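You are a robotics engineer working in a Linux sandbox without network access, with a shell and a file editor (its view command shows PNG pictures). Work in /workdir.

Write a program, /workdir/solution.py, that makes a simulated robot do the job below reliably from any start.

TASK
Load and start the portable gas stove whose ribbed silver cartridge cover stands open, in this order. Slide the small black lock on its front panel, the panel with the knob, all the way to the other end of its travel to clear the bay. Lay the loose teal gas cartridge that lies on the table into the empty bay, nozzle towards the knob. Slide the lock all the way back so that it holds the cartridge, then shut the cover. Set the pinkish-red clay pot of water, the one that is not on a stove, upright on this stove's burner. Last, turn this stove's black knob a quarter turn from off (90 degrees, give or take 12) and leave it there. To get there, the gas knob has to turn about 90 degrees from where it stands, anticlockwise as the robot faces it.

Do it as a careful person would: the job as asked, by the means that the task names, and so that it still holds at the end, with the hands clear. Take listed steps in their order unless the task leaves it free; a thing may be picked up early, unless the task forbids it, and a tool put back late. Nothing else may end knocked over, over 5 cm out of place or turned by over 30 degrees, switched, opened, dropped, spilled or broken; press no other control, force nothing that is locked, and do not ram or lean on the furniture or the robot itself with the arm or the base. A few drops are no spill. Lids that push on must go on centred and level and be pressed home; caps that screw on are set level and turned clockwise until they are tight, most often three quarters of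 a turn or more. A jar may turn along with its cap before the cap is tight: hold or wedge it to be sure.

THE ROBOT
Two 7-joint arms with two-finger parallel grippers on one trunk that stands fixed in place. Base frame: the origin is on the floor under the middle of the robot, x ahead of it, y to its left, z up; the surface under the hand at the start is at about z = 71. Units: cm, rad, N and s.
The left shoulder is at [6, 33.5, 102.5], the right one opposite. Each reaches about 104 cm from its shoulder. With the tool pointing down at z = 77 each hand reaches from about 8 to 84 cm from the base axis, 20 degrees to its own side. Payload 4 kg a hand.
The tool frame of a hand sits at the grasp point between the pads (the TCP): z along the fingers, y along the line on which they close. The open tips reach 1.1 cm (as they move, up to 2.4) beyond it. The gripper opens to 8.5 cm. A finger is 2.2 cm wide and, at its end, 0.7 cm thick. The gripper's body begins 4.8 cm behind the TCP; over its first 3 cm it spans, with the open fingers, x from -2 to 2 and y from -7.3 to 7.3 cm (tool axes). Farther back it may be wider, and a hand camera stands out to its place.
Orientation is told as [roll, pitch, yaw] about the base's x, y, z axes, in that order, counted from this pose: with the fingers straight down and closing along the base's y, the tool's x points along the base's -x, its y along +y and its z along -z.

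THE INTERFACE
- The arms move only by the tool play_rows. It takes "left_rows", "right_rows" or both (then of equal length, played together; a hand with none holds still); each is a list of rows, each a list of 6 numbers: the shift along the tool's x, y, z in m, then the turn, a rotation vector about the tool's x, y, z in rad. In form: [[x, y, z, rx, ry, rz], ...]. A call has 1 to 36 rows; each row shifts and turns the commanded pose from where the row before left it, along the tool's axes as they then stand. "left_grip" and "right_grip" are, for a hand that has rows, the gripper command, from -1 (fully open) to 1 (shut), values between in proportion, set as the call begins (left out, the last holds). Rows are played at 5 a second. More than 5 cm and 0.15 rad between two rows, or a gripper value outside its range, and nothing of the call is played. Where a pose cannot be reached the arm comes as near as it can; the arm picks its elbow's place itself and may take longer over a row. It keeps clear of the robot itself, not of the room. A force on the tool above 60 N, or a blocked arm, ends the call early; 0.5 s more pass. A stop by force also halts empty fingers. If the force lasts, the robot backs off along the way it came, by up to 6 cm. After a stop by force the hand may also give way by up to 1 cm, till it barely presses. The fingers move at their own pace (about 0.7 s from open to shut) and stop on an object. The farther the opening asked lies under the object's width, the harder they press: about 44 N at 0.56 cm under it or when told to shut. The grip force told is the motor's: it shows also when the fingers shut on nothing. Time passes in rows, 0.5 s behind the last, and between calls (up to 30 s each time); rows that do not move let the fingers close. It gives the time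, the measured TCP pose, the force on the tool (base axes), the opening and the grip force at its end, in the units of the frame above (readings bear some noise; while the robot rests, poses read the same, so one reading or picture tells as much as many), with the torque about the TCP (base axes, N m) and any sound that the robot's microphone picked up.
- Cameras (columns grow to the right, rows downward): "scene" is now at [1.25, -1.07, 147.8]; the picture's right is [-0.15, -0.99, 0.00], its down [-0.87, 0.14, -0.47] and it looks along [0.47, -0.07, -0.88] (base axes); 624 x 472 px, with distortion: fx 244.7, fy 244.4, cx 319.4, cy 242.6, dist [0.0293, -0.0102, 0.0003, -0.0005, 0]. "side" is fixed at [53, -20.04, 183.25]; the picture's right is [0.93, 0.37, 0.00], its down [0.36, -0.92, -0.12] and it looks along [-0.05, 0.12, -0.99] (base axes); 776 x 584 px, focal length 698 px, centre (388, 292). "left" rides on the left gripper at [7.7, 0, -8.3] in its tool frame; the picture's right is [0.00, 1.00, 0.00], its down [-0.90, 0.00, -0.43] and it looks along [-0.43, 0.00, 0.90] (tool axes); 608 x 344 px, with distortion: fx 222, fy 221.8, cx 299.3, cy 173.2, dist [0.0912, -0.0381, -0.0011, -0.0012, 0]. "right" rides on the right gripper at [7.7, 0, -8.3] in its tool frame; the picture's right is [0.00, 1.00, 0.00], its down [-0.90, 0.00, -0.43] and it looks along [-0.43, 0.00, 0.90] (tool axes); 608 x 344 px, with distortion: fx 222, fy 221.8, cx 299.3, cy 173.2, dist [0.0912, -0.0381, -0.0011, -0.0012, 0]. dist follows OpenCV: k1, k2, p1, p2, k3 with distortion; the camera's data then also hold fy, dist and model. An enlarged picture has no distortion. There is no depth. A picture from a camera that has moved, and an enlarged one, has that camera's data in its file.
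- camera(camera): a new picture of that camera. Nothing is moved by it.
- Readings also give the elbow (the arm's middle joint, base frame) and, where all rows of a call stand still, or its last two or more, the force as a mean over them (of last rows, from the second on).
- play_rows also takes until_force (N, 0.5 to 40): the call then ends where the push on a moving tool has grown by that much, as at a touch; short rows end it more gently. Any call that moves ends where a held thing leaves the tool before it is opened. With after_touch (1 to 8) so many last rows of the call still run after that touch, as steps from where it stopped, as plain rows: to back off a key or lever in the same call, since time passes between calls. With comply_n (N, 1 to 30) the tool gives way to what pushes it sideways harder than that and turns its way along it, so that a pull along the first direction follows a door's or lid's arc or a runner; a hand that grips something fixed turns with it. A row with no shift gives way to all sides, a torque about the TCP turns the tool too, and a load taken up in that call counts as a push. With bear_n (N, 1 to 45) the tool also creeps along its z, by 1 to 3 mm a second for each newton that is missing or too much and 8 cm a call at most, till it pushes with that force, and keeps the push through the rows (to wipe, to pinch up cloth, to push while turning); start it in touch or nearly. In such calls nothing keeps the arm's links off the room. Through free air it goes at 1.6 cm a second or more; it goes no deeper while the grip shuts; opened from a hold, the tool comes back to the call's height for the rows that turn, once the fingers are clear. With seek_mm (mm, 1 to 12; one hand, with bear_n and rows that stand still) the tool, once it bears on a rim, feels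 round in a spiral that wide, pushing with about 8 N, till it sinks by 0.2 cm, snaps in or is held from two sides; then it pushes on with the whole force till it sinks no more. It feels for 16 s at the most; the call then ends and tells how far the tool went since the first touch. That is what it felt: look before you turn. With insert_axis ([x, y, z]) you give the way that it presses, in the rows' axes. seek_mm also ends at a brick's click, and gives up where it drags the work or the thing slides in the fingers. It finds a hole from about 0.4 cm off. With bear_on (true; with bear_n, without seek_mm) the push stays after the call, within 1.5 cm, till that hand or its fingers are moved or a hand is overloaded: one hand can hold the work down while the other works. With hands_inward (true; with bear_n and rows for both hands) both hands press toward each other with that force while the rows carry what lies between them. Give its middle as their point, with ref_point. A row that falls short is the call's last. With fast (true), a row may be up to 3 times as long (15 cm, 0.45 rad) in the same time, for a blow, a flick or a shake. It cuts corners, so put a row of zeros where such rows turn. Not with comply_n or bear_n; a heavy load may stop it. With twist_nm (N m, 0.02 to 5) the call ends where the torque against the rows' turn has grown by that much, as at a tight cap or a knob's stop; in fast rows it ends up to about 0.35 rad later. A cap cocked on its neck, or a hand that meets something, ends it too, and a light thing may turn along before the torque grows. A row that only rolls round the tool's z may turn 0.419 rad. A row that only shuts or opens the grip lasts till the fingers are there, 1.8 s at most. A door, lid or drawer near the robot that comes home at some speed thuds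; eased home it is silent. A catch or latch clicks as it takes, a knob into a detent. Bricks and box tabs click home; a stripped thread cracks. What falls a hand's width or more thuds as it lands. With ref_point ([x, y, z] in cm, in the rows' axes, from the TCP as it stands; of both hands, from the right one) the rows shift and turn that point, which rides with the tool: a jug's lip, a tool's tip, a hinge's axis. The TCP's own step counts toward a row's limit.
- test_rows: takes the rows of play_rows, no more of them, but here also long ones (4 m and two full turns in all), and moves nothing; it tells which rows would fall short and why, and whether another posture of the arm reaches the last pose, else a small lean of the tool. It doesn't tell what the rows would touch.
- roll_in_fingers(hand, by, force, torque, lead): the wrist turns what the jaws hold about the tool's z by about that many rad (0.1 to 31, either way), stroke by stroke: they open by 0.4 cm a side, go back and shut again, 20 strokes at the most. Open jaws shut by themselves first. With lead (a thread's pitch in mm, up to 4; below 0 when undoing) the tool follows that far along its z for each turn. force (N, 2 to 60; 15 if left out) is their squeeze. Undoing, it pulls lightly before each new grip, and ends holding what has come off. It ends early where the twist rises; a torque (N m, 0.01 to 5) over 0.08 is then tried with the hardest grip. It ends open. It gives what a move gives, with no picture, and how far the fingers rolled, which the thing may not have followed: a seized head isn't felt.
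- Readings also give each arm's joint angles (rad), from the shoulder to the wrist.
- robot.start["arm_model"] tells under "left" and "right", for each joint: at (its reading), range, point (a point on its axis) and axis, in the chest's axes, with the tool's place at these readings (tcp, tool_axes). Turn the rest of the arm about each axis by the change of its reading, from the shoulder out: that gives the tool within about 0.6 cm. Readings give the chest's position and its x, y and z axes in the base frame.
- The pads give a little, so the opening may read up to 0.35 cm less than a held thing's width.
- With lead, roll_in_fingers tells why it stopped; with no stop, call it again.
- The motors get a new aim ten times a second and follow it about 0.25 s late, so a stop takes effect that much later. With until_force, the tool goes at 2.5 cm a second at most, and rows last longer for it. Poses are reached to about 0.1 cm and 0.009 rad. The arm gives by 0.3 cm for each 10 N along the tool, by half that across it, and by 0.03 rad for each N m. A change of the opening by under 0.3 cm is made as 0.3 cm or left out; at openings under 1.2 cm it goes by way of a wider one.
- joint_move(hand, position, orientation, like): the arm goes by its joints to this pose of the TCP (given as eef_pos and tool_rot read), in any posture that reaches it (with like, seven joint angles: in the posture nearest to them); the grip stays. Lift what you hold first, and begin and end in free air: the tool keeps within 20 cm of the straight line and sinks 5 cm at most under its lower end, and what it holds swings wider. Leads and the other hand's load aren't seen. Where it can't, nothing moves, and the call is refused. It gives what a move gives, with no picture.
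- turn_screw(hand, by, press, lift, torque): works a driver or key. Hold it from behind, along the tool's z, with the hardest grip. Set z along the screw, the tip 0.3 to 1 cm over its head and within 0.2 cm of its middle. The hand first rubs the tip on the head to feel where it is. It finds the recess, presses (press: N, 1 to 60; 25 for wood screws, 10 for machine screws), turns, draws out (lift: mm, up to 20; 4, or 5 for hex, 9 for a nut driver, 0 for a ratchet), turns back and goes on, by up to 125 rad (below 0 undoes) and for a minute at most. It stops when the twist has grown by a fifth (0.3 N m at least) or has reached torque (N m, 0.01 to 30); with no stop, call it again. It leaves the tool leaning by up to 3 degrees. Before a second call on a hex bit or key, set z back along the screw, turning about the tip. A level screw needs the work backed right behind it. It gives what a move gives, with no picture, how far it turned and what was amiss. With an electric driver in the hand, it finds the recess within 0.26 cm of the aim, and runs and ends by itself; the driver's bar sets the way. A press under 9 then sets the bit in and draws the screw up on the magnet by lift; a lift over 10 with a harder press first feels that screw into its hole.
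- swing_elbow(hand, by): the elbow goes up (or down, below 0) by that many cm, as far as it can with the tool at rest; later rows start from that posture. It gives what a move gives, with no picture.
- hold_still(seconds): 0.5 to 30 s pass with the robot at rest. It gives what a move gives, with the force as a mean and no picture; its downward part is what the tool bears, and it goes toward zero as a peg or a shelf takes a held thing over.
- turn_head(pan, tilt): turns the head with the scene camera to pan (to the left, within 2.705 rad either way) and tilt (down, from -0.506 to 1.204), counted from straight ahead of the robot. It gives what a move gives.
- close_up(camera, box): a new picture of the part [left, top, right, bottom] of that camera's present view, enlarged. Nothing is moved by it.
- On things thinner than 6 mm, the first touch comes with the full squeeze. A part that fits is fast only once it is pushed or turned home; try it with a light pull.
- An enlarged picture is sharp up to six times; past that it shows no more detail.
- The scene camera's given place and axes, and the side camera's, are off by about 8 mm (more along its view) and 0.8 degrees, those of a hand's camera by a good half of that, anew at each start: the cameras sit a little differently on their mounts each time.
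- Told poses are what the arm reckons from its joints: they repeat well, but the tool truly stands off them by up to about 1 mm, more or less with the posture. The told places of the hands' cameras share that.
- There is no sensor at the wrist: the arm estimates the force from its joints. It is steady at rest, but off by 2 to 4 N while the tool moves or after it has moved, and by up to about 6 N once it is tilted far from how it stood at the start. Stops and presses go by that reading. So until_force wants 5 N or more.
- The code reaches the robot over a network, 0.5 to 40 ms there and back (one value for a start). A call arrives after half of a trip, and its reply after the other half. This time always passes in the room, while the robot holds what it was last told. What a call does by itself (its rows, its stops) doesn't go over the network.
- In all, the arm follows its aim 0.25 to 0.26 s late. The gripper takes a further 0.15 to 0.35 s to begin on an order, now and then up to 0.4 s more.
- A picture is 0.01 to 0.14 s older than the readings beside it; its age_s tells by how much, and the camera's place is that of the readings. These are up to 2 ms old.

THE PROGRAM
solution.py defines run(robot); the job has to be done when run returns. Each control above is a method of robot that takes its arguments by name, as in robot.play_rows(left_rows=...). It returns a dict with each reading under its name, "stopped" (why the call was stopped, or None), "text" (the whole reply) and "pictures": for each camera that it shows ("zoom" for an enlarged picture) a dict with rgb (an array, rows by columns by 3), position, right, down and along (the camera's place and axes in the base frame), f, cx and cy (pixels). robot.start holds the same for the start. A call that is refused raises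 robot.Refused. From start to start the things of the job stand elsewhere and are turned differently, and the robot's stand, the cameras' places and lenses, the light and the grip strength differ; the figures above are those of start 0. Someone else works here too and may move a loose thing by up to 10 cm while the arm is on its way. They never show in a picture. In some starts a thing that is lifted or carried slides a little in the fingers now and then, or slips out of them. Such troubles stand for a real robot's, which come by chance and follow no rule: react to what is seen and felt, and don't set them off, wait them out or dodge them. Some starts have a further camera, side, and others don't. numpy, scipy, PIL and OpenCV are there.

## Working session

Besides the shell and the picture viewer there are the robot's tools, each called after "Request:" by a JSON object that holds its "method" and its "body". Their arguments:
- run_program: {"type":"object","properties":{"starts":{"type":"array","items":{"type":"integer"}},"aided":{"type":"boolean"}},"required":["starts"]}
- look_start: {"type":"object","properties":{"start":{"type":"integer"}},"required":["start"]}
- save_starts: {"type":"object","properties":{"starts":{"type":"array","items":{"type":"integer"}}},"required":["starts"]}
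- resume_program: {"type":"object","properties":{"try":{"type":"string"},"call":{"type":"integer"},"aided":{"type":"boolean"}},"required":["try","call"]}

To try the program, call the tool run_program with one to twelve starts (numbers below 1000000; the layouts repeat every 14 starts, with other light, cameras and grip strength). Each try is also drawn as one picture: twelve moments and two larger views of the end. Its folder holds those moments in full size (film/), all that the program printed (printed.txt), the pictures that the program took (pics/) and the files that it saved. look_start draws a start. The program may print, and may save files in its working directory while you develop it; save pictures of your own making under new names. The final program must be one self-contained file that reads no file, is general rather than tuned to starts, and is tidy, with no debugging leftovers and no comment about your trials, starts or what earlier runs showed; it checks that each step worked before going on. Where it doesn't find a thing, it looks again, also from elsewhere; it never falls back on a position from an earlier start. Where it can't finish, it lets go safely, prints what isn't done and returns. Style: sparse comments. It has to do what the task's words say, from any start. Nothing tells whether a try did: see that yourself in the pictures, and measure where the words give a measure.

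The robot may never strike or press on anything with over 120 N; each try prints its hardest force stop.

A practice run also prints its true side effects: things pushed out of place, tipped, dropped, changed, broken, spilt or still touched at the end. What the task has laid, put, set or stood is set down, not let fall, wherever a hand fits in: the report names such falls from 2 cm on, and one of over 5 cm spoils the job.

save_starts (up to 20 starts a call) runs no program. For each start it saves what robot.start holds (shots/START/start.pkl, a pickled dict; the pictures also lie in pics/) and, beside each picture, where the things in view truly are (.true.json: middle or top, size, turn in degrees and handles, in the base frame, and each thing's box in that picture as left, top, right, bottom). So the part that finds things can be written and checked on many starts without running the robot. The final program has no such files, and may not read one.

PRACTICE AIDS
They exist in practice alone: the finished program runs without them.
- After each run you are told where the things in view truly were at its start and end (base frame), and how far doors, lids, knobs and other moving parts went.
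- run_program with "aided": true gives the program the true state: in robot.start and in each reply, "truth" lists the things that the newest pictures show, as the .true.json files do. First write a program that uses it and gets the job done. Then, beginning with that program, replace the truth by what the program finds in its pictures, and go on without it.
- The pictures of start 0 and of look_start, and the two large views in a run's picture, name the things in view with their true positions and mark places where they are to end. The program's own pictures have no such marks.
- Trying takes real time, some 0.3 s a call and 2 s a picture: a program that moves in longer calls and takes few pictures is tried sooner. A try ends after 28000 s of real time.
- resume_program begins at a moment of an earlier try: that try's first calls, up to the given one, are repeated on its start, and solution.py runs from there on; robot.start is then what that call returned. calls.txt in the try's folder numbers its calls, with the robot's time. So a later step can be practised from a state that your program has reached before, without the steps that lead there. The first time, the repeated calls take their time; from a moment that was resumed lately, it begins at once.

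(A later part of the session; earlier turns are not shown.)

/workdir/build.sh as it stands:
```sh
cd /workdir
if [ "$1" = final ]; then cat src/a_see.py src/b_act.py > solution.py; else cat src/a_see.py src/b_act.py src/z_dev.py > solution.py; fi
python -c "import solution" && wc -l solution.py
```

```bash
cd /workdir && sed -n 1,420p src/b_act.py
```

```text
# ---------------------------------------------------------------- the arm

class Unfinished(Exception):
    pass


class Blocked(Unfinished):
    pass


def back(pose, length):
    return pose @ at(z=-length)


def raised(pose, height):
    return at(z=max(0.0, height - pose[2, 3])) @ pose


def by_tips(pose, opening):
    """The TCP's pose that puts the fingertips at this one."""
    return back(pose, fingertip(opening))


def wrist_turn(pose):
    """The hand's turn about the vertical, counted so that the wrist's stop lies at both ends."""
    return (heading(pose[:, 1]) + 210) % 360 - 300


def stretch(pose):
    """How far the wrist is from the right shoulder."""
    return norm(back(pose, 31)[:3, 3] - SHOULDER)


def row(start, end):
    step = inv(start) @ end
    return [*(step[:3, 3] / 100).tolist(), *Rotation.from_matrix(step[:3, :3]).as_rotvec().tolist()]


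def legs(start, poses):
    """Start and end of each leg through the poses; long turns go round the wrist's stop."""
    for pose in poses:
        swing = wrist_turn(pose) - wrist_turn(start)
        if abs(swing) > 140:
            halfway = turn("z", swing / 2) @ start
            halfway[:3, 3] = (start + pose)[:3, 3] / 2
            yield start, halfway
            start = halfway
        yield start, pose
        start = pose


def eased(start, end, speed):
    """Poses from start to end, one a row, setting off and arriving gently."""
    change = np.array(row(start, end))
    change = np.r_[100 * change[:3], np.degrees(change[3:])]
    rows = max(norm(change[:3]) * 5 / speed, norm(change[3:]) / min(7.5, 1.5 + 0.4 * speed))
    count = int(np.clip(np.ceil(rows * np.pi / 2), 1, 34))
    return [start @ nudge(change * (1 - np.cos(np.pi * k / count)) / 2) for k in range(1, count + 1)]


class Arm:
    def __init__(self, robot, side):
        self.robot, self.side, self.reading = robot, side, robot.start
        self.held_width = 0.0

    @property
    def pose(self):
        angles = np.degrees(self.reading[f"{self.side}_tool_rot"])
        return at(*self.reading[f"{self.side}_eef_pos"]) @ turn("xyz", angles) @ DOWN

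    @property
    def opening(self):
        return self.reading[f"{self.side}_gripper_width"]

    @property
    def holding(self):
        return self.opening > max(0.25, self.held_width - 0.6)

    def view(self):
        return View(self.robot.camera(camera=self.side)["pictures"][self.side], self.pose)

    def play(self, rows, opening=None, **options):
        if opening is not None:
            options[f"{self.side}_grip"] = float(np.clip(1 - 2 * opening / WIDE_OPEN, -1, 1))
        self.reading = self.robot.play_rows(**{f"{self.side}_rows": rows}, **options)

    def grip(self, opening):
        self.play([[0.0] * 6], opening)
        self.held_width = self.opening

    def move(self, *poses, speed=22.0, **options):
        """Goes through the poses at up to speed cm/s; tells whether it got to the last."""
        path = [self.pose]
        for start, end in legs(path[0], poses):
            path += eased(start, end, speed)
        rows = [row(a, b) for a, b in zip(path, path[1:])] + [[0.0] * 6]
        for first in range(0, len(rows), 36):
            self.play(rows[first:first + 36], **options)
            if self.reading["stopped"]:
                return False
        return distance(self.pose, poses[-1]) < 2 and angle_between(self.pose, poses[-1]) < 5

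    def reach(self, *poses, **options):
        if not self.move(*poses, **options):
            raise Blocked(self.reading["stopped"] or "a pose is out of the arm's reach")

    def lower(self, pose, **options):
        """Feels its way to a pose, past one early stop; tells whether it came near."""
        for _ in range(2):
            self.move(pose, **options)
            if distance(self.pose, pose) < 1.3:
                return True
        return False

    def can_reach(self, *poses):
        rows = [row(*leg) for leg in legs(self.pose, poses)]
        return "every row is in reach" in self.robot.test_rows(**{f"{self.side}_rows": rows})["text"]

    def swing(self, pose, **options):
        """Goes to a pose in free air, by the joints where the straight way fails."""
        if not self.can_reach(pose):
            angles = Rotation.from_matrix(pose[:3, :3] @ DOWN[:3, :3]).as_euler("xyz")
            self.reading = self.robot.joint_move(hand=self.side, position=pose[:3, 3].tolist(),
                                                 orientation=angles.tolist(), like=ELBOW_UP)
        self.reach(pose, **options)


# ---------------------------------------------------------------- the job

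SHOULDER = np.array([6.0, -33.5, 102.5])
ELBOW_UP = [0.0, 0.8, -0.8, 1.3, 0.6, 1.2, 2.2]
LONGEST_STRETCH = 70.5
LIFTING_RANGE = 78.0
CLEAR_HEIGHT = 23.0
POT_OPENING = 3.8
LEFT_ASIDE = at(35, 45, 112) @ DOWN
RIGHT_ASIDE = at(50, -36, 103) @ DOWN
GUARD_VIEW = at(-10, 15, 27) @ turn("x", 10) @ DOWN
OVERVIEW = at(-10, 3, 25) @ turn("x", 6) @ DOWN
HIGH_FRONT_VIEW = at(-20, 8, 24) @ turn("y", -12) @ DOWN
FRONT_VIEW = at(-20.5, 4, 14) @ turn("y", -22) @ DOWN
CARTRIDGE_GRIP = at(-7.8, 0, 1.3) @ turn("x", 180)


def aimed(target, away, slant, yaw=0.0):
    """The tool's pose that shows the target from away cm off and slant degrees off the vertical."""
    camera = at(7.7, 0, -8.3) @ turn("y", -25.5)
    return at(*target) @ turn("z", yaw) @ turn("y", -slant) @ DOWN @ at(z=-away) @ inv(camera)


def viewpoint(target, away):
    """The steepest view of the target that the arm reaches."""
    yaw = min(heading(target - SHOULDER), 10)
    poses = [aimed(target, away, slant, yaw) for slant in range(15, 61, 5)]
    return next((pose for pose in poses if stretch(pose) < 68), poses[-1])


def hand_points(opening):
    """Points that fill the fingers, the gripper's body and its camera, in the tool frame."""
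    half, tip = opening / 2, fingertip(opening)
    points = [grid(np.arange(2, 10), np.arange(-4.5, 4.6, 0.5), [-7, -9, -11]).reshape(-1, 3)]
    for rise in np.arange(0, 12, 0.5):
        inner, depth = (half, 1.1) if rise < 4 else (0, 2)
        outer = min(half + 0.7 + 0.2 * rise + 0.7 * max(0, rise - 3.5), 7.3)
        ys = np.linspace(inner, outer, int(2 * (outer - inner)) + 2)
        points.append(grid(np.linspace(-depth, depth, 7), np.r_[-ys, ys], [tip - rise]).reshape(-1, 3))
    return np.vstack(points)


def crowding(points, stove, pot):
    """A measure of how much these points press on the table, the open stove and the pot."""
    (front, rear), (right, left) = GUARD_X, GUARD_Y
    body = [((-999, -999, -99), (999, 999, 0)), ((front, HINGE[1], 0), (rear, left, 5)),
            ((-6.5, 10.7, 0), (6.5, 23.7, BURNER[2])),
            ((-16, HINGE[1], 0), (-9.5, right, 8.5)), ((11.7, HINGE[1], 0), (rear, right, 8.5))]
    body += [((x - 0.3, right, 0), (x + 0.3, left, GUARD_TOP)) for x in GUARD_X]
    body += [((front, y - 0.3, 0), (rear, y + 0.3, GUARD_TOP)) for y in GUARD_Y]
    cover = [((-10, *HINGE[1:]), (12, -3.6, COVER_TOP)), ((-10, HINGE[1], 8.4), (12, 4.5, COVER_TOP))]
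    gaps = []
    for frame, boxes in ((stove, body), (cover_frame(stove, 100), cover)):
        local = moved(inv(frame), points)
        gaps += [np.maximum(low - local, local - high).max(1) for low, high in boxes]
    if pot is not None:
        x, y, z = moved(inv(pot), points).T
        gaps.append(np.maximum(np.hypot(x, y) - 7.4 - 0.5 * z, z - POT_RIM))
    return np.sqrt(np.sum(np.maximum(0.6 - np.min(gaps, axis=0), 0))) / 3


def pot_grips(pot, bearings, depth, pitches):
    """Grips on the pot's wall that are clear of the ears and within reach, the easiest first."""
    grips = []
    for bearing in bearings:
        off_ear = abs((bearing - heading(pot[:, 0]) + 90) % 180 - 90)
        wall = (at(*pot[:3, 3]) @ turn("z", bearing) @ at(9.4 - 0.3 * depth, 0, POT_RIM - depth)
                @ turn("z", 90) @ turn("x", 23))
        for pitch in pitches:
            grip = wall @ turn("y", -pitch) @ DOWN
            cost = (abs(pitch) / 10 + abs(bearing + 130) / 30
                    + max(0, 60 - off_ear) / 10 + max(0, stretch(grip) - 66) / 2)
            if off_ear > EAR_HALF_ANGLE + 14 and stretch(grip) < LONGEST_STRETCH:
                grips.append((cost, bearing, grip))
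    return [entry[1:] for entry in sorted(grips, key=lambda entry: entry[0])]


def outreach(points):
    return norm(points[..., :2] - SHOULDER[:2], axis=-1)


class Job:
    def __init__(self, robot):
        self.robot = robot
        self.arm = Arm(robot, "right")
        self.mount = np.eye(4)
        self.table = TABLE_ABOUT
        self.stove = self.rim = self.overview = self.pot_nearby = None
        self.taken_from = None
        self.tried = []

    # ---- letting go

    def let_go(self):
        (_, opening), self.taken_from = self.taken_from, None
        self.arm.grip(opening)
        self.arm.move(back(self.arm.pose, 9), speed=10)

    def put_back(self):
        """Sets what the hand holds down where it was taken."""
        grip, height = self.taken_from[0], self.table + CLEAR_HEIGHT
        way = [at(z=3) @ grip] if self.arm.pose[2, 3] > grip[2, 3] + 5 else []
        if norm((self.arm.pose - grip)[:2, 3]) > 4:
            way = [raised(self.arm.pose, height), raised(grip, height), at(z=3) @ grip]
        for pose in way:
            if self.arm.holding:
                self.arm.move(pose, speed=12)
        if self.arm.holding:
            self.arm.lower(at(z=-0.3) @ grip, speed=4, until_force=10)
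        self.let_go()

    @contextmanager
    def attempt(self):
        """Ends an attempt in which the arm is blocked, and puts back whatever is still held."""
        try:
            yield
        except Blocked as trouble:
            print(f"Interrupted: {trouble}")
        if self.taken_from is not None:
            self.put_back()

    # ---- looking

    def look(self):
        view = self.arm.view()
        view.correct(self.mount)
        view.hide_fingers(self.arm.opening)
        return view

    def travel(self, pose, **options):
        """Takes the empty hand to a pose, over the top of the stove."""
        height = self.table + CLEAR_HEIGHT
        if self.arm.pose[2, 3] < height - 2:
            self.arm.move(raised(self.arm.pose, height))
        self.arm.swing(raised(pose, height), **options)
        if pose[2, 3] < height:
            self.arm.reach(pose)

    def look_from(self, pose):
        self.travel(pose, opening=WIDE_OPEN)
        return self.look()

    def survey(self):
        """Views of the table: by the head, then with the hand out of its way, then by the hand."""
        def scene():
            return View(self.robot.camera(camera="scene")["pictures"]["scene"])

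        yield scene()
        self.travel(RIGHT_ASIDE)
        for pan in (-0.5, 0.5, 0.0):
            self.robot.turn_head(pan=pan, tilt=0.95)
            yield scene()
        for y in (-30, 0, 20):
            yield self.look_from(aimed((62, y, self.table), 48, 35))

    def calibrate(self):
        for y in (0, 12, 24):
            self.arm.swing(at(y=y) @ RIGHT_ASIDE, opening=WIDE_OPEN)
            views, openings = [], []
            for opening in (WIDE_OPEN, 2.2):
                self.arm.grip(opening)
                views.append(self.arm.view())
                openings.append(self.arm.opening)
            self.mount, support = mount_by_pads(views, openings)
            if support > 0.7:
                return
        raise Unfinished("the hand camera does not show the fingers")

    def find_stove(self):
        for view in self.survey():
            guess = spot_stove(view, at(60, -15, self.table), 50, range(-45, 46, 3))
            if guess is not None and self.measure_stove(guess):
                return
        raise Unfinished("the stove was not found")

    def measure_stove(self, rough):
        views = [self.look_from(rough @ pose) for pose in (GUARD_VIEW, HIGH_FRONT_VIEW)]
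        eye = (inv(rough) @ views[0].pose)[:3, 3]
        for height in sorted(range(-8, 9), key=abs):
            guess = spot_stove(views[0], rough @ at(z=height), 12, range(-12, 13, 2), eye)
            if guess is None:
                continue
            guess, support = fit_pose([(view, stove_outline) for view in views], guess, [1, 1, 1, 0, 0, 2])
            if support > 0.5:
                break
        else:
            return False
        views.append(self.look_from(guess @ FRONT_VIEW))
        stove, twist, support = fit_stove_and_mount(views, guess)
        if support < 0.5:
            return False
        self.stove, self.table, self.mount = stove, stove[2, 3], twist @ self.mount
        self.rim = stove
        self.rim, _ = self.view_from_above()
        return True

    def view_from_above(self):
        self.overview = self.look_from(self.stove @ OVERVIEW)
        return fit_pose([(self.overview, stove_outline)], self.rim, [1, 1, 0, 0, 0, 2], reaches=(14, 8, 4, 3))

    def view_from_front(self):
        view = self.look_from(self.stove @ FRONT_VIEW)
        stove, support = fit_pose([(view, stove_outline)], self.stove, [0.5, 0.5, 0.03, 0, 0, 1],
                                  reaches=(14, 8, 4, 3))
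        if support > 0.6:
            self.stove = stove
        return view

    def inspect(self):
        """Looks at the stove from above, and measures it anew if its loose wind guard has moved."""
        rim, support = self.view_from_above()
        if support < 0.4 or distance(rim, self.rim) > 1.2:
            if not self.measure_stove(self.stove):
                self.find_stove()
        elif distance(rim, self.rim) > 0.3 or angle_between(rim, self.rim) > 1:
            self.view_from_front()
            self.rim, _ = self.view_from_above()

    def prepare(self):
        Arm(self.robot, "left").move(LEFT_ASIDE)
        self.robot.turn_head(pan=0.0, tilt=0.95)
        self.calibrate()
        self.find_stove()

    # ---- the lock

    def slide_lock(self, goal):
        opening, way = 2.7, np.sign(goal - (LOCK_HOLDING + LOCK_CLEAR) / 2)

        def astride(y):
            return by_tips(self.stove @ at(-14.4, y, 5.2) @ turn("y", -38) @ DOWN, opening)

        for attempt in range(5):
            place = lock_place(self.overview, self.stove)
            if place is not None and way * (goal - place) < 0.3:
                return
            if place is not None:
                self.travel(back(astride(place), 4.5), opening=opening)
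                if self.arm.move(astride(place), speed=5, until_force=8):
                    self.arm.move(astride(goal + way * (0.95 + 0.15 * attempt)), speed=5, until_force=14)
                    self.arm.move(self.arm.pose @ at(y=-0.6 * way), speed=5)
                self.arm.move(back(self.arm.pose, 4.5), speed=12)
            self.inspect()
        raise Unfinished("the lock did not reach the end of its travel")

    # ---- the cartridge

    def see_cartridge(self, views, guess):
        """The cartridge's pose where the views show it lying near the guess, and their support."""
        sightings = [(view, label_outline) for view in views]
        pose, support = fit_pose(sightings, guess, [1, 1, 1.5, 0, 10, 4], reaches=(12, 8, 5, 3, 3))
        yaw = turn("z", heading(pose[:, 0]))
        if pose[2, 3] > self.table + CARTRIDGE_RADIUS + 1.5:
            return at(*pose[:3, 3]) @ yaw @ turn("y", -np.degrees(np.arcsin(pose[2, 0]))), support
        flat = at(*pose[:2, 3], self.table + CARTRIDGE_RADIUS) @ yaw
        return fit_pose(sightings, flat, [1, 1, 0.1, 0, 0, 4], reaches=(6, 3, 3))

    def view_cartridge(self, near, eye):
        """Looks for the cartridge on the line from the eye to this place on the table."""
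        away, heights = 34, [CARTRIDGE_RADIUS]
        higher = near + (eye - near) * 6 / (eye - near)[2]
        if min(self.clearance(near), self.clearance(higher)) < 5:
            near, away, heights = higher, 41, np.arange(CARTRIDGE_RADIUS, 17, 2)
        foot = np.r_[near[:2], self.table]
        views = [self.look_from(viewpoint(foot + (4, 0, 0), away))]
        self.pot_nearby = self.see_pot(views[0], foot, 24)
        guesses = [spot_cartridge(views[0], foot + (0, 0, z), 18) for z in heights]
        fits = [self.see_cartridge(views, guess) for guess in guesses if guess is not None]
        pose, support = max(fits, key=lambda entry: entry[1], default=(None, 0))
        if support > 0.35 and pose[2, 3] > self.table + 4:
            views.append(self.look_from(at(*pose[:3, 3]) @ turn("x", 22) @ aimed((0, 0, 0), 31, 0)))
            pose, support = self.see_cartridge(views, pose)
        return nozzle_forward(views[0], pose) if support > 0.45 else None

    def find_cartridge(self):
        for view in chain([self.overview], self.survey()):
            guess = spot_cartridge(view, (60, -15, self.table + CARTRIDGE_RADIUS), 60)
            pose = None if guess is None else self.view_cartridge(guess[:3, 3], view.pose[:3, 3])
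            if pose is not None:
                return pose
        pose = self.view_cartridge(*moved(self.stove, [(0, 8, 0), (0, 8, 99)]))
        if pose is None:
            raise Unfinished("the cartridge was not found")
        return pose

    def cartridge_still_there(self, cartridge):
        pose, support = fit_pose([(self.look(), label_outline)], cartridge, [1, 1, 0.1, 0, 0, 4],
                                 reaches=(12, 6, 3, 3))
        return pose if support > 0.4 and distance(pose, cartridge) < 0.7 else None

    def cartridge_in_hand(self):
```

```bash
cd /workdir && sed -n 420,760p src/b_act.py; cat src/z_dev.py; cat dev/drop.py; cat lg
```

```text
    def cartridge_in_hand(self):
        """The held cartridge's pose in the tool frame, or None."""
        if not self.arm.holding:
            return None
        view = self.look()
        pose, support = fit_pose([(view, label_outline)], view.tool @ inv(CARTRIDGE_GRIP),
                                 [1, 0.1, 0.7, 0, 6, 1], reaches=(30, 15, 6, 4))
        return inv(view.tool) @ pose if support > 0.4 else None

    def grasp_cartridge(self, cartridge, hold, opening):
        self.tried.append(cartridge @ hold)
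        self.travel(back(cartridge @ hold, 10), opening=opening)
        cartridge = self.cartridge_still_there(cartridge)
        if cartridge is None:
            return False
        grip = cartridge @ hold
        if not self.arm.move(grip, speed=8, until_force=10):
            self.arm.move(back(grip, 10))
            return False
        self.arm.grip(0)
        self.taken_from = grip, opening
        return 5.6 < self.arm.opening < 6.8

    def hindrance(self, grip, hand):
        """Grows with what is in this grip's way, and with each time that it was tried."""
        tried = sum(distance(grip, old) < 1 and angle_between(grip, old) < 8 for old in self.tried)
        return crowding(moved(grip, hand), self.stove, self.pot_nearby) + 0.3 * tried ** 2

    def shift_cartridge(self, cartridge):
        """Brings a cartridge that lies awkwardly to the table beside the stove, nozzle forward."""
        beside = self.stove @ at(2, -23, CARTRIDGE_RADIUS) @ turn("z", 180)
        choices = []
        on_table = cartridge[2, 3] < self.table + 4
        for rise, opening in [(0.3, WIDE_OPEN), (0.4, 7.5), (1.2, 7.5)] + [(2.5, 7.2)] * int(on_table):
            points = hand_points(opening)
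            for along, lean, flip in product((-7.8, -4, 0, 4), range(-42, 43, 14), (0, 180)):
                upright = at(along, 0, rise) @ turn("xz", [180, flip])
                hold = turn("x", lean) @ upright
                grip = cartridge @ hold
                if -165 < wrist_turn(grip) < 25 and stretch(grip) < LONGEST_STRETCH:
                    cost = (abs(lean) / 200 + abs(along) / 50 + rise ** 2 / 10 - opening / 8
                            + self.hindrance(grip, points))
                    choices.append((cost, rise, opening, hold, upright))
        for _, rise, opening, hold, upright in sorted(choices, key=lambda choice: choice[0])[:10]:
            grip = cartridge @ hold
            if self.arm.can_reach(back(grip, 10), grip):
                break
        else:
            raise Unfinished("the cartridge is out of reach")
        if not self.grasp_cartridge(cartridge, hold, opening):
            return
        if rise > 2:
            # Only the tips hold it, so it is drawn clear close above the table.
            drawn = at(*-11 * grip[:2, 2])
            self.arm.reach(at(z=0.6) @ drawn @ grip, speed=6)
            self.taken_from = drawn @ cartridge @ upright, WIDE_OPEN
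        else:
            self.arm.reach(back(grip, 3), speed=6)
            self.taken_from = beside @ upright, WIDE_OPEN

    def take_cartridge(self):
        cartridge = self.find_cartridge()
        grip = cartridge @ CARTRIDGE_GRIP
        if (self.hindrance(grip, hand_points(WIDE_OPEN)) > 0.35 or not -150 < wrist_turn(grip) < 25
                or not self.arm.can_reach(back(grip, 10), grip)):
            self.shift_cartridge(cartridge)
            return False
        self.slide_lock(LOCK_CLEAR)
        if not self.grasp_cartridge(cartridge, CARTRIDGE_GRIP, WIDE_OPEN):
            return False
        self.arm.reach(back(self.arm.pose, 3), speed=8)
        return self.cartridge_in_hand() is not None

    def lay_cartridge(self):
        """Nose first, with the hand leaning away from the wind guard and above the bay's walls."""
        laid = (self.stove @ at(-9.1, -0.3, 4.2) @ turn("y", -12) @ turn("x", 20)
                @ turn("z", 180) @ at(-CARTRIDGE_HALF))
        upward = self.stove[:3, :3] @ (0, -0.2, 1)
        held = inv(CARTRIDGE_GRIP)
        self.arm.reach(raised(self.arm.pose, self.table + CLEAR_HEIGHT), speed=15)
        for height in (15, 8):
            self.arm.reach(at(*height * upward) @ laid @ inv(held), speed=15)
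            held = self.cartridge_in_hand()
            if held is None:
                return
        goal = laid @ inv(held)
        self.arm.reach(at(*6 * upward) @ goal, speed=8)
        if not self.arm.lower(goal, speed=4, until_force=7):
            self.arm.move(at(*10 * upward) @ goal, speed=8)
            return
        self.arm.grip(6.9)
        self.taken_from = None
        self.arm.move(at(*3 * upward) @ self.arm.pose, speed=4, until_force=10)
        self.arm.reach(at(*12 * upward) @ goal, speed=12)

    def cartridge_seated(self):
        seat = self.stove @ at(*BAY_MIDDLE) @ turn("z", 180)
        pose, support = fit_pose([(self.overview, label_ends)], seat, [1, 0.3, 0, 0, 0, 1])
        return support > 0.65 and distance(pose, seat) < 1.0

    def load_cartridge(self):
        for _ in range(12):
            with self.attempt():
                if self.take_cartridge():
                    self.lay_cartridge()
            self.inspect()
            if self.cartridge_seated():
                return
        raise Unfinished("the cartridge does not lie in the bay")

    # ---- the cover

    def shut_cover(self):
        def pushing(angle, gap):
            point = moved(cover_frame(self.stove, angle), (HINGE[0], 0.83, COVER_TOP + gap))
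            lean = turn("x", 25 + 0.15 * angle)
            return by_tips(self.stove @ at(*moved(inv(self.stove), point)) @ lean @ DOWN, 0)

        for attempt in range(3):
            self.travel(pushing(100, 2.5), opening=0)
            self.arm.move(*[pushing(angle, 0.5) for angle in range(100, 9, -10)], speed=7, until_force=12)
            self.arm.move(pushing(-4 - 2 * attempt, 0.5), speed=3, until_force=6)
            self.inspect()
            angle = cover_angle(self.overview, self.stove)
            if angle is not None and angle < 8:
                return
        raise Unfinished("the cover is not shut")

    # ---- the pot

    def see_pot(self, view, near, span):
        guess = spot_pot(view, near, span)
        if guess is None:
            return None
        fits = [fit_pose([(view, pot_outline)], guess @ turn("z", yaw), [1.5, 1.5, 0.05, 0, 0, 15],
                         reaches=(12, 6, 3)) for yaw in range(0, 180, 20)]
        pose, support = max(fits, key=lambda entry: entry[1])
        return pose if support > 0.55 else None

    def view_pot(self, foot):
        return self.see_pot(self.look_from(viewpoint(foot + (4, 0, POT_RIM), 35)), foot, 16)

    def find_pot(self):
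        for view in self.survey():
            guess = spot_pot(view, (60, -10, self.table), 48)
            pose = None if guess is None else self.view_pot(guess[:3, 3])
            if pose is not None:
                return pose
        raise Unfinished("the pot was not found")

    def pot_still_there(self, pot):
        pose, support = fit_pose([(self.look(), pot_outline)], pot, [1, 1, 0.05, 0, 0, 2],
                                 reaches=(16, 8, 4))
        return support > 0.4 and distance(pose, pot) < 1.2

    def pot_in_hand(self, held):
        """How the pot has shifted in the fingers since it was held so, in the tool frame, or None."""
        if not self.arm.holding:
            return None
        change, support = fit([(self.look(), pot_outline)], lambda x, view: view.tool @ nudge(x) @ held,
                              [0.5, 0.15, 0.7, 6, 4, 2], reaches=(24, 12, 6, 3))
        return nudge(change) if support > 0.4 else None

    def clearance(self, points):
        """How far these points lie from the stove, seen from above."""
        local = moved(inv(self.stove), points)[..., :2]
        return norm(local - local.clip((GUARD_X[0], HINGE[1]), (GUARD_X[1], GUARD_Y[1])), axis=-1)

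    def free_bearings(self, pot):
        """The sides of the pot where the hand has room; on the burner that is the guard's corner."""
        if pot[2, 3] > self.table + 5:
            return heading(self.stove[:, 0]) + np.arange(-145, -124, 5)
        bearings = np.arange(-220, -59, 10)
        return bearings[self.clearance(pot[:3, 3] + 16 * around_z(bearings)) > 6]

    def take_pot(self, pot, grip):
        self.travel(back(grip, 9), opening=POT_OPENING)
        if not self.pot_still_there(pot):
            return False
        if not self.arm.move(grip, speed=6, until_force=9) or not self.pot_still_there(pot):
            self.arm.move(back(grip, 9), speed=12)
            return False
        self.arm.grip(0)
        self.taken_from = grip, POT_OPENING
        return True

    def tow_pot(self, pot):
        """The shoulder cannot lift the pot at full stretch; this slides it nearer over the table."""
        ticks = np.arange(-36, 37)
        shifts = grid(ticks, ticks, [0]).reshape(-1, 3)
        ways = pot[:3, 3] + np.linspace(0, 1, 12)[:, None, None] * shifts
        room = self.clearance(ways)
        good = (outreach(ways[-1]) < LIFTING_RANGE - 4) & (room[-1] > 17) & (room >= room[0].clip(0, 15)).all(0)
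        shift = at(*min(shifts[good], key=norm, default=(0, -10, 0)))
        for _, grip in pot_grips(pot, self.free_bearings(pot), 1.5, range(-30, 46, 15))[:8]:
            if self.arm.can_reach(back(grip, 9), grip, shift @ grip):
                break
        else:
            raise Unfinished("the pot is out of reach")
        if self.take_pot(pot, grip):
            self.arm.move(shift @ grip, speed=7)
            self.let_go()

    def carry_pot(self, pot):
        burner = moved(self.stove, BURNER)
        height = self.table + GUARD_TOP + 3.5
        for bearing, grip in pot_grips(pot, self.free_bearings(pot), 3.0, range(-30, 31, 15))[:8]:
            corner = heading(self.stove[:, 0]) + np.clip(bearing, -140, -130)
            goal = at(*burner) @ turn("z", corner - bearing + heading(pot[:, 0]))
            route = [(at(z=2) @ pot, 3), (raised(pot, height), 9), (raised(goal, height), 13),
                     (at(z=3) @ goal, 6)]
            held = inv(grip) @ pot
            if self.arm.can_reach(back(grip, 9), grip, *[pose @ inv(held) for pose, _ in route],
                                  goal @ inv(held)):
                break
        else:
            raise Unfinished("the pot is out of reach")
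        if not self.take_pot(pot, grip):
            return
        slid = np.eye(4)
        for index, (pose, speed) in enumerate(route):
            self.arm.reach(pose @ inv(slid @ held), speed=speed)
            seen = self.pot_in_hand(held)
            slid = slid if seen is None else seen
            if index < 2 and (seen is None or norm(slid[:3, 3]) > 0.9):
                self.taken_from = pot @ inv(slid @ held), POT_OPENING
                return
        if self.arm.lower(at(z=-0.3) @ goal @ inv(slid @ held), speed=2, until_force=11):
            self.let_go()

    def set_pot(self):
        burner, pot = moved(self.stove, BURNER), None
        for _ in range(8):
            pot = self.find_pot() if pot is None else pot
            if outreach(pot[:3, 3]) > LIFTING_RANGE:
                with self.attempt():
                    self.tow_pot(pot)
                pot = None
                continue
            with self.attempt():
                self.carry_pot(pot)
            pot = self.view_pot(burner)
            if pot is not None and norm(pot[:3, 3] - burner) < 1.5:
                return
        raise Unfinished("the pot does not stand on the burner")

    # ---- the knob

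    def read_knob(self):
        view = self.view_from_front()
        return knob_angle(view, self.stove)

    def holding_knob(self, angle):
        fin = knob_frame(self.stove, angle - 90) @ at(-15.4) @ turn("y", -15) @ DOWN
        return by_tips(fin @ at(z=1.3), KNOB_LENGTH)

    def push_knob(self, start):
        """The hand cannot follow the whole turn; a fingertip first tips the fin nearly level."""
        def pushing(angle, gap=0.6):
            point = moved(inv(self.stove) @ knob_frame(self.stove, angle), (-15.6, -gap, 1.7))
            return by_tips(self.stove @ at(*point) @ turn("yx", [-15, 5]) @ DOWN @ at(y=-0.65), 0)

        self.travel(back(pushing(start, 1.5), 5), opening=0)
        if self.arm.move(pushing(start, 1.5), speed=6, until_force=8):
            self.arm.move(*[pushing(angle) for angle in np.linspace(start, 81, 9)], speed=4)
        self.arm.move(at(z=2) @ self.arm.pose, back(self.holding_knob(77), 4), speed=10)

    def twist_knob(self, angle):
        """Holds the fin by its ends, turns it through the igniter and back to a quarter turn."""
        if self.arm.move(self.holding_knob(angle), speed=6, until_force=10):
            self.arm.grip(0)
            if abs(self.arm.opening - KNOB_LENGTH) < 0.5:
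                self.arm.move(self.holding_knob(97), self.holding_knob(92), speed=5)
            self.arm.grip(5.8)
        self.arm.move(back(self.arm.pose, 6), speed=8)

    def light(self):
        angle = self.read_knob()
        for _ in range(4):
            if angle is not None:
                if angle < 62:
                    self.push_knob(max(angle, 0))
                else:
                    self.travel(back(self.holding_knob(angle), 4))
                self.arm.grip(5.8)
                angle = knob_angle(self.look(), self.stove)
                if angle is not None and angle >= 62:
                    self.twist_knob(angle)
            angle = self.read_knob()
            if angle is not None and abs(angle - 90) < 7 and self.burning():
                return
        raise Unfinished("the stove is not lit with its knob at a quarter turn")

    def burning(self):
        flame = moved(self.stove, (-3, BURNER[1], 8.5))
        for slant in (54, 50):
            view = self.look_from(aimed(flame, 33, slant, heading(self.stove[:, 0])))
            if flame_seen(view, self.stove) > 10:
                return True
        return False

    def stand_clear(self):
        if self.taken_from is not None:
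            self.put_back()
        self.arm.move(raised(self.arm.pose, self.table + CLEAR_HEIGHT))
        self.arm.move(RIGHT_ASIDE, opening=WIDE_OPEN)


def run(robot):
    job = Job(robot)
    steps = [("find the stove", job.prepare),
             ("slide the lock clear", lambda: job.slide_lock(LOCK_CLEAR)),
             ("lay the cartridge in the bay", job.load_cartridge),
             ("slide the lock back", lambda: job.slide_lock(LOCK_HOLDING)),
             ("shut the cover", job.shut_cover),
             ("set the pot on the burner", job.set_pot),
             ("turn the knob", job.light)]
    try:
        while steps:
            steps[0][1]()
            steps.pop(0)
        print("Done.")
    except (Unfinished, robot.Refused) as trouble:
        print(f"Stopped: {trouble}. Not done: {', '.join(name for name, _ in steps)}.")
    job.stand_clear()


# ======== development harness
import pickle as _pk, sys as _sys, functools as _ft, os as _os
_LOG=[]; _T=[0]; _N=[0]; _TR={}
def _say(*a): _LOG.append('%5.1f #%d '%(_T[0],_N[0])+' '.join(str(x) for x in a))
def _f(x):
    if isinstance(x,np.ndarray) and x.shape==(4,4):
        return '[%.2f %.2f %.2f | %.1f %.1f %.1f]'%(*x[:3,3],*Rotation.from_matrix(x[:3,:3]).as_euler('xyz',degrees=True))
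    if isinstance(x,np.ndarray): return str(np.round(x,2).tolist())
    if isinstance(x,(tuple,list)): return '('+' '.join(_f(y) for y in x)+')'
    if isinstance(x,(float,np.floating)): return '%.2f'%x
    return str(x)
_D=[0]
def _wrap(f,name,quiet=False):
    @_ft.wraps(f)
    def g(*a,**k):
        if quiet: _D[0]+=1
        try: r=f(*a,**k)
        finally:
            if quiet: _D[0]-=1
        if _D[0]==0: _say(name,_f(r))
        return r
    return g
for _n in ('fit_pose',): globals()[_n]=_wrap(globals()[_n],_n)
for _n in ('mount_by_pads','fit_stove_and_mount','lock_place','cover_angle','knob_angle','flame_seen'): globals()[_n]=_wrap(globals()[_n],_n,True)
for _n in ('see_cartridge','see_pot','pot_in_hand'): setattr(Job,_n,_wrap(getattr(Job,_n),_n,True))
for _n in [n for n in vars(Job) if not n.startswith('_') and n not in('look','travel','look_from','survey','see_pot','pot_in_hand','clearance','hindrance','view_from_above','view_from_front','attempt','free_bearings','holding_knob','see_cartridge','still_there')]: setattr(Job,_n,_wrap(getattr(Job,_n),'== '+_n))
class _Rec:
    def __init__(s,r): s._r=r; s.start=s._strip(r.start); s.Refused=r.Refused; s.calls=[('start',{},r.start)]
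    def _strip(s,d): return {k:v for k,v in d.items() if k!='truth'}
    def __getattr__(s,n):
        def g(**k):
            _N[0]+=1
            try: d=getattr(s._r,n)(**k)
            except s.Refused as e:
                s.calls.append((n,k,{'refused':str(e)})); _say('REFUSED',n,e); raise
            s.calls.append((n,k,d)); _T[0]=d.get('clock',_T[0])
            if n=='play_rows' and 'right_rows' in k:
                x=[l for l in d['text'].split('\n') if 'heard' in l or 'out of reach' in l]
                _say('  rows',len(k['right_rows']),{a:b for a,b in k.items() if a!='right_rows'} or '',d['right_eef_pos'],'F',d['right_contact_force'],'w',d['right_gripper_width'],'q',np.round(d['right_joint angles'],1).tolist(),(d['stopped'] or '')[:90],*x)
            elif n=='test_rows':
                if 'short' in d['text']: _say('  TEST',d['text'][:250])
            elif n=='camera':
                t=d.get('truth') or []
                _say('  camera',k['camera'],*['%s=%s'%(o['name'].split()[-1],o['now'] if 'now' in o else (o.get('centre'),o.get('yaw'),o.get('tilt'))) for o in t if o['name'] in('cartridge lock','gas cartridge','cartridge cover','clay pot','gas knob','wind guard') and _TR.get(o['name'])!=(_TR.update({o['name']:(v:=(o.get('now'),o.get('centre'),o.get('yaw')))}) or v)])
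            elif n!='play_rows': _say('  '+n,k)
            return s._strip(d)
        return g
_run=run
def run(robot):
    rec=_Rec(robot)
    try: _run(rec)
    finally:
        open('log.txt','w').write('\n'.join(_LOG)+'\n'); _pk.dump(rec.calls,open('calls.pkl','wb'))
def truth(robot,name):
    for c in ('scene','right','side'):
        try: t=robot._r.camera(camera=c)['truth']
        except Exception: continue
        o=[o for o in t if o['name']==name]
        if o: return o[0]
def main(job,arm,robot):
    rng=np.random.default_rng(SEED)
    job.prepare()
    for n in range(8):
        job.tried=[]
        for k in range(8):
            ok=False
            try: ok=job.take_cartridge()
            except Blocked as e: print('   blocked',str(e)[:60])
            if ok: break
            if job.taken_from is not None: job.put_back()
            job.inspect()
        else: print('FAILED'); return
        print('   taken after',k,'extra')
        laid = (job.stove @ at(-9.1, -0.3, 4.2) @ turn("y", -12) @ turn("x", 20) @ turn("z", 180) @ at(-CARTRIDGE_HALF))
        upward = job.stove[:3, :3] @ (0, -0.2, 1)
        path=[arm.pose]
        for a,b in legs(arm.pose,[raised(arm.pose,job.table+CLEAR_HEIGHT),at(*15*upward)@laid@CARTRIDGE_GRIP,at(*8*upward)@laid@CARTRIDGE_GRIP]): path+=eased(a,b,15)
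        rows=[row(a,b) for a,b in zip(path,path[1:])]
        cut=int(np.clip(len(rows)-rng.integers(*RANGE),1,len(rows)-1))
        for f in range(0,cut,36): arm.play(rows[f:min(cut,f+36)])
        p=(inv(job.stove)@arm.pose)[:3,3]
        arm.play(rows[cut:cut+3]+[[0.]*6]*2,WIDE_OPEN); job.taken_from=None
        job.inspect()
        o=truth(robot,'gas cartridge'); c=truth(robot,'cartridge cover')
        print(n,'drop at',p.round(1),'->',o and (moved(inv(job.stove),o['centre']).round(1).tolist(),o['yaw'],o['tilt']),'cover',c and c['now'],'#',_N[0])
        if job.cartridge_seated(): print('seated'); return
#!/bin/sh
# lg run from-pattern [count]
cat runs/$1*/log.txt | sed "s/'until_force'/uf/; s/'right_grip': \(-\?[0-9.]\{3,4\}\)[0-9]*/g \1/; s/stopped in row \([0-9]*\) (right hand): the/STOP \1/; s/force on the tool changed by.*/touch/" | sed -n "/${2:-.}/,\$p" | if [ -z "$Q" ]; then sed 's/ q \[[^]]*\]//'; else cat; fi | grep -v "${X:-^$}" | head -${3:-400} | cut -c1-${W:-190}
```

```bash
cd /workdir && sh build.sh
```

```text
1237 solution.py
```

Request:
{"method": "run_program", "body": {"starts": [10,11,6,1,2], "aided": true}}

```text
start 10: the program ran to its end; ended at 232 s after 152 calls; force stops 0; side effects: none; picture: runs/027_start10/film.png
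truly, at the start (base frame, cm): cartridge lock middle [48.9, 6.1, 78.2], slid to 4.2 (shut 0.0, open 4.2); gas cartridge middle [57.8, -17.0, 74.2], turned -90.0 degrees; first stove cartridge bay top [56.1, 4.2, 72.9], turned -86.0 degrees; cartridge cover middle [56.8, -4.2, 77.3], turned to 100.0 degrees (shut 0.0, open 100.0); clay pot middle [89.2, -23.4, 74.5], turned 44.0 degrees; first stove burner top [53.7, 21.2, 80.9], turned -86.0 degrees; gas knob middle [41.0, 2.9, 76.1], turned to 0.0 degrees (shut 0.0, open 100.0); wind guard middle [53.7, 21.2, 80.9], turned -86.0 degrees; gas stove middle [54.0, 16.4, 76.0], turned -86.0 degrees; folded hand towel middle [51.1, 43.1, 72.2], its own corners [[41.7, 48.3, 71.3], [41.6, 47.5, 71.9], [40.7, 46.6, 72.4], [42.3, 48.3, 73.0]], 27% lying open
truly, at the end (base frame, cm): cartridge lock middle [48.9, 6.1, 78.2], slid to 4.2 (shut 0.0, open 4.2); gas cartridge middle [55.8, 3.9, 76.2], turned -84.0 degrees; first stove cartridge bay top [56.1, 4.2, 72.9], turned -86.0 degrees; cartridge cover middle [56.2, 2.7, 78.9], turned to -0.0 degrees (shut 0.0, open 100.0); clay pot middle [54.0, 21.1, 84.4], turned 108.0 degrees; first stove burner top [53.7, 21.2, 80.9], turned -86.0 degrees; gas knob middle [41.0, 2.9, 76.1], turned to 92.1 degrees (shut 0.0, open 100.0); wooden pestle middle [53.1, 67.2, 85.1], turned -100.0 degrees; folded hand towel middle [51.1, 43.1, 72.2], its own corners [[41.7, 48.3, 71.3], [41.6, 47.5, 71.9], [40.7, 46.6, 72.4], [42.3, 48.3, 73.0]], 27% lying open; wind guard middle [53.7, 21.2, 80.9], turned -86.0 degrees; wooden mortar middle [51.7, 70.4, 79.4], turned -50.0 degrees
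truly, parts that move: cartridge lock slides from 0 (shut) to 42 (open) mm: 42 at the start, -0 to 42 on the way, 42 at the end; cartridge cover turns from 0 (shut) to 100 (open) degrees: 100 at the start, -0 to 100 on the way, -0 at the end; gas knob turns from 0 (shut) to 100 (open) degrees: 0 at the start, 0 to 92.1 on the way, 92.1 at the end
Done.

start 11: the program ran to its end; ended at 220 s after 150 calls; force stops 0; side effects: none; picture: runs/027_start11/film.png
truly, at the start (base frame, cm): cartridge lock middle [43.9, 6.1, 78.2], slid to 4.2 (shut 0.0, open 4.2); gas cartridge middle [52.8, -17.0, 74.2], turned -90.0 degrees; first stove cartridge bay top [51.1, 4.2, 72.9], turned -86.0 degrees; cartridge cover middle [51.8, -4.2, 77.3], turned to 100.0 degrees (shut 0.0, open 100.0); clay pot middle [90.4, -13.7, 74.5], turned -80.0 degrees; first stove burner top [48.7, 21.2, 80.9], turned -86.0 degrees; gas knob middle [36.0, 2.9, 76.1], turned to 0.0 degrees (shut 0.0, open 100.0); wind guard middle [48.7, 21.2, 80.9], turned -86.0 degrees; gas stove middle [49.0, 16.4, 76.0], turned -86.0 degrees; folded hand towel middle [46.1, 43.1, 72.2], its own corners [[36.7, 48.3, 71.3], [36.6, 47.5, 71.9], [35.7, 46.6, 72.4], [37.3, 48.3, 73.0]], 27% lying open
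truly, at the end (base frame, cm): cartridge lock middle [43.9, 6.1, 78.2], slid to 4.2 (shut 0.0, open 4.2); gas cartridge middle [50.9, 4.5, 76.2], turned -85.0 degrees; first stove cartridge bay top [51.1, 4.2, 72.9], turned -86.0 degrees; cartridge cover middle [51.2, 2.7, 78.9], turned to -0.0 degrees (shut 0.0, open 100.0); clay pot middle [48.7, 21.2, 84.4], turned -71.0 degrees; first stove burner top [48.7, 21.2, 80.9], turned -86.0 degrees; gas knob middle [36.0, 2.9, 76.1], turned to 91.3 degrees (shut 0.0, open 100.0); wooden pestle middle [48.1, 67.2, 85.1], turned -100.0 degrees; folded hand towel middle [46.1, 43.1, 72.2], its own corners [[36.7, 48.3, 71.3], [36.6, 47.5, 71.9], [35.7, 46.6, 72.4], [37.3, 48.3, 73.0]], 27% lying open; wind guard middle [48.7, 21.2, 80.9], turned -86.0 degrees; wooden mortar middle [46.7, 70.4, 79.4], turned -50.0 degrees
truly, parts that move: cartridge lock slides from 0 (shut) to 42 (open) mm: 42 at the start, -0 to 42 on the way, 42 at the end; cartridge cover turns from 0 (shut) to 100 (open) degrees: 100 at the start, -0 to 100 on the way, -0 at the end; gas knob turns from 0 (shut) to 100 (open) degrees: 0 at the start, 0 to 91.4 on the way, 91.3 at the end
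Done.

start 6: the program ran to its end; ended at 222 s after 150 calls; force stops 0; side effects: none; picture: runs/027_start6/film.png
truly, at the start (base frame, cm): cartridge lock middle [43.9, 11.1, 78.2], slid to 4.2 (shut 0.0, open 4.2); gas cartridge middle [52.8, -12.0, 74.2], turned -90.0 degrees; first stove cartridge bay top [51.1, 9.2, 72.9], turned -86.0 degrees; cartridge cover middle [51.8, 0.8, 77.3], turned to 100.0 degrees (shut 0.0, open 100.0); clay pot middle [88.4, -17.5, 74.5], turned -151.0 degrees; first stove burner top [48.7, 26.2, 80.9], turned -86.0 degrees; gas knob middle [36.0, 7.9, 76.1], turned to 0.0 degrees (shut 0.0, open 100.0); wind guard middle [48.7, 26.2, 80.9], turned -86.0 degrees; gas stove middle [49.0, 21.4, 76.0], turned -86.0 degrees
truly, at the end (base frame, cm): cartridge lock middle [43.9, 11.1, 78.2], slid to 4.2 (shut 0.0, open 4.2); gas cartridge middle [50.8, 9.6, 76.2], turned -86.0 degrees; first stove cartridge bay top [51.1, 9.2, 72.9], turned -86.0 degrees; cartridge cover middle [51.2, 7.7, 78.9], turned to -0.0 degrees (shut 0.0, open 100.0); clay pot middle [49.0, 26.1, 84.4], turned -166.0 degrees; first stove burner top [48.7, 26.2, 80.9], turned -86.0 degrees; gas knob middle [36.0, 7.9, 76.1], turned to 89.7 degrees (shut 0.0, open 100.0); wind guard middle [48.7, 26.2, 80.9], turned -86.0 degrees; wooden pestle middle [48.1, 72.2, 85.1], turned -100.0 degrees; folded hand towel middle [46.1, 48.1, 72.2], its own corners [[36.7, 53.3, 71.3], [36.6, 52.5, 71.9], [35.7, 51.6, 72.4], [37.3, 53.3, 73.0]], 27% lying open; gas stove middle [49.0, 21.4, 76.0], turned -86.0 degrees
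truly, parts that move: cartridge lock slides from 0 (shut) to 42 (open) mm: 42 at the start, -0 to 42 on the way, 42 at the end; cartridge cover turns from 0 (shut) to 100 (open) degrees: 100 at the start, -0 to 100 on the way, -0 at the end; gas knob turns from 0 (shut) to 100 (open) degrees: 0 at the start, 0 to 89.7 on the way, 89.7 at the end
Done.

start 1: the program ran to its end; ended at 224 s after 154 calls; force stops 0; side effects: none; picture: runs/027_start1/film.png
truly, at the start (base frame, cm): cartridge lock middle [38.9, 11.1, 78.2], slid to 4.2 (shut 0.0, open 4.2); gas cartridge middle [47.8, -12.0, 74.2], turned -90.0 degrees; first stove cartridge bay top [46.1, 9.2, 72.9], turned -86.0 degrees; cartridge cover middle [46.8, 0.8, 77.3], turned to 100.0 degrees (shut 0.0, open 100.0); clay pot middle [84.1, -15.3, 74.5], turned 48.0 degrees; first stove burner top [43.7, 26.2, 80.9], turned -86.0 degrees; gas knob middle [31.0, 7.9, 76.1], turned to 0.0 degrees (shut 0.0, open 100.0); wind guard middle [43.7, 26.2, 80.9], turned -86.0 degrees; gas stove middle [44.0, 21.4, 76.0], turned -86.0 degrees; folded hand towel middle [41.1, 48.1, 72.2], its own corners [[31.7, 53.3, 71.3], [31.6, 52.5, 71.9], [30.7, 51.6, 72.4], [32.3, 53.3, 73.0]], 27% lying open
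truly, at the end (base frame, cm): cartridge lock middle [38.9, 11.1, 78.2], slid to 4.2 (shut 0.0, open 4.2); gas cartridge middle [45.7, 9.6, 76.2], turned -86.0 degrees; first stove cartridge bay top [46.1, 9.2, 72.9], turned -86.0 degrees; cartridge cover middle [46.2, 7.7, 78.9], turned to -0.0 degrees (shut 0.0, open 100.0); clay pot middle [43.7, 26.2, 84.4], turned 108.0 degrees; first stove burner top [43.7, 26.2, 80.9], turned -86.0 degrees; gas knob middle [31.0, 7.9, 76.1], turned to 89.8 degrees (shut 0.0, open 100.0); wind guard middle [43.7, 26.2, 80.9], turned -86.0 degrees; folded hand towel middle [41.1, 48.1, 72.2], its own corners [[31.7, 53.3, 71.3], [31.6, 52.5, 71.9], [30.7, 51.6, 72.4], [32.3, 53.3, 73.0]], 27% lying open; gas stove middle [44.0, 21.4, 76.0], turned -86.0 degrees
truly, parts that move: cartridge lock slides from 0 (shut) to 42 (open) mm: 42 at the start, -0 to 42 on the way, 42 at the end; cartridge cover turns from 0 (shut) to 100 (open) degrees: 100 at the start, -0 to 100 on the way, -0 at the end; gas knob turns from 0 (shut) to 100 (open) degrees: 0 at the start, 0 to 89.8 on the way, 89.8 at the end
Done.

start 2: the program ran to its end; ended at 194 s after 134 calls; force stops 0; side effects: none; picture: runs/027_start2/film.png
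truly, at the start (base frame, cm): cartridge lock middle [38.9, 6.1, 78.2], slid to 4.2 (shut 0.0, open 4.2); gas cartridge middle [47.8, -17.0, 74.2], turned -90.0 degrees; first stove cartridge bay top [46.1, 4.2, 72.9], turned -86.0 degrees; cartridge cover middle [46.8, -4.2, 77.3], turned to 100.0 degrees (shut 0.0, open 100.0); clay pot middle [82.1, -16.6, 74.5], turned -143.0 degrees; first stove burner top [43.7, 21.2, 80.9], turned -86.0 degrees; gas knob middle [31.0, 2.9, 76.1], turned to 0.0 degrees (shut 0.0, open 100.0); wind guard middle [43.7, 21.2, 80.9], turned -86.0 degrees; gas stove middle [44.0, 16.4, 76.0], turned -86.0 degrees; folded hand towel middle [41.1, 43.1, 72.2], its own corners [[31.7, 48.3, 71.3], [31.6, 47.5, 71.9], [30.7, 46.6, 72.4], [32.3, 48.3, 73.0]], 27% lying open
truly, at the end (base frame, cm): cartridge lock middle [38.9, 6.1, 78.2], slid to 4.2 (shut 0.0, open 4.2); gas cartridge middle [45.9, 4.1, 76.2], turned -84.0 degrees; first stove cartridge bay top [46.1, 4.2, 72.9], turned -86.0 degrees; cartridge cover middle [46.2, 2.7, 78.9], turned to -0.0 degrees (shut 0.0, open 100.0); clay pot middle [43.8, 21.3, 84.4], turned -77.0 degrees; first stove burner top [43.7, 21.2, 80.9], turned -86.0 degrees; gas knob middle [31.0, 2.9, 76.1], turned to 89.7 degrees (shut 0.0, open 100.0); wooden pestle middle [43.1, 67.2, 85.1], turned -100.0 degrees; folded hand towel middle [41.1, 43.1, 72.2], its own corners [[31.7, 48.3, 71.3], [31.6, 47.5, 71.9], [30.7, 46.6, 72.4], [32.3, 48.3, 73.0]], 27% lying open; wind guard middle [43.7, 21.2, 80.9], turned -86.0 degrees; wooden mortar middle [41.7, 70.4, 79.4], turned -50.0 degrees
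truly, parts that move: cartridge lock slides from 0 (shut) to 42 (open) mm: 42 at the start, -0 to 42 on the way, 42 at the end; cartridge cover turns from 0 (shut) to 100 (open) degrees: 100 at the start, -0 to 100 on the way, -0 at the end; gas knob turns from 0 (shut) to 100 (open) degrees: 0 at the start, 0 to 89.7 on the way, 89.7 at the end
Done.
```

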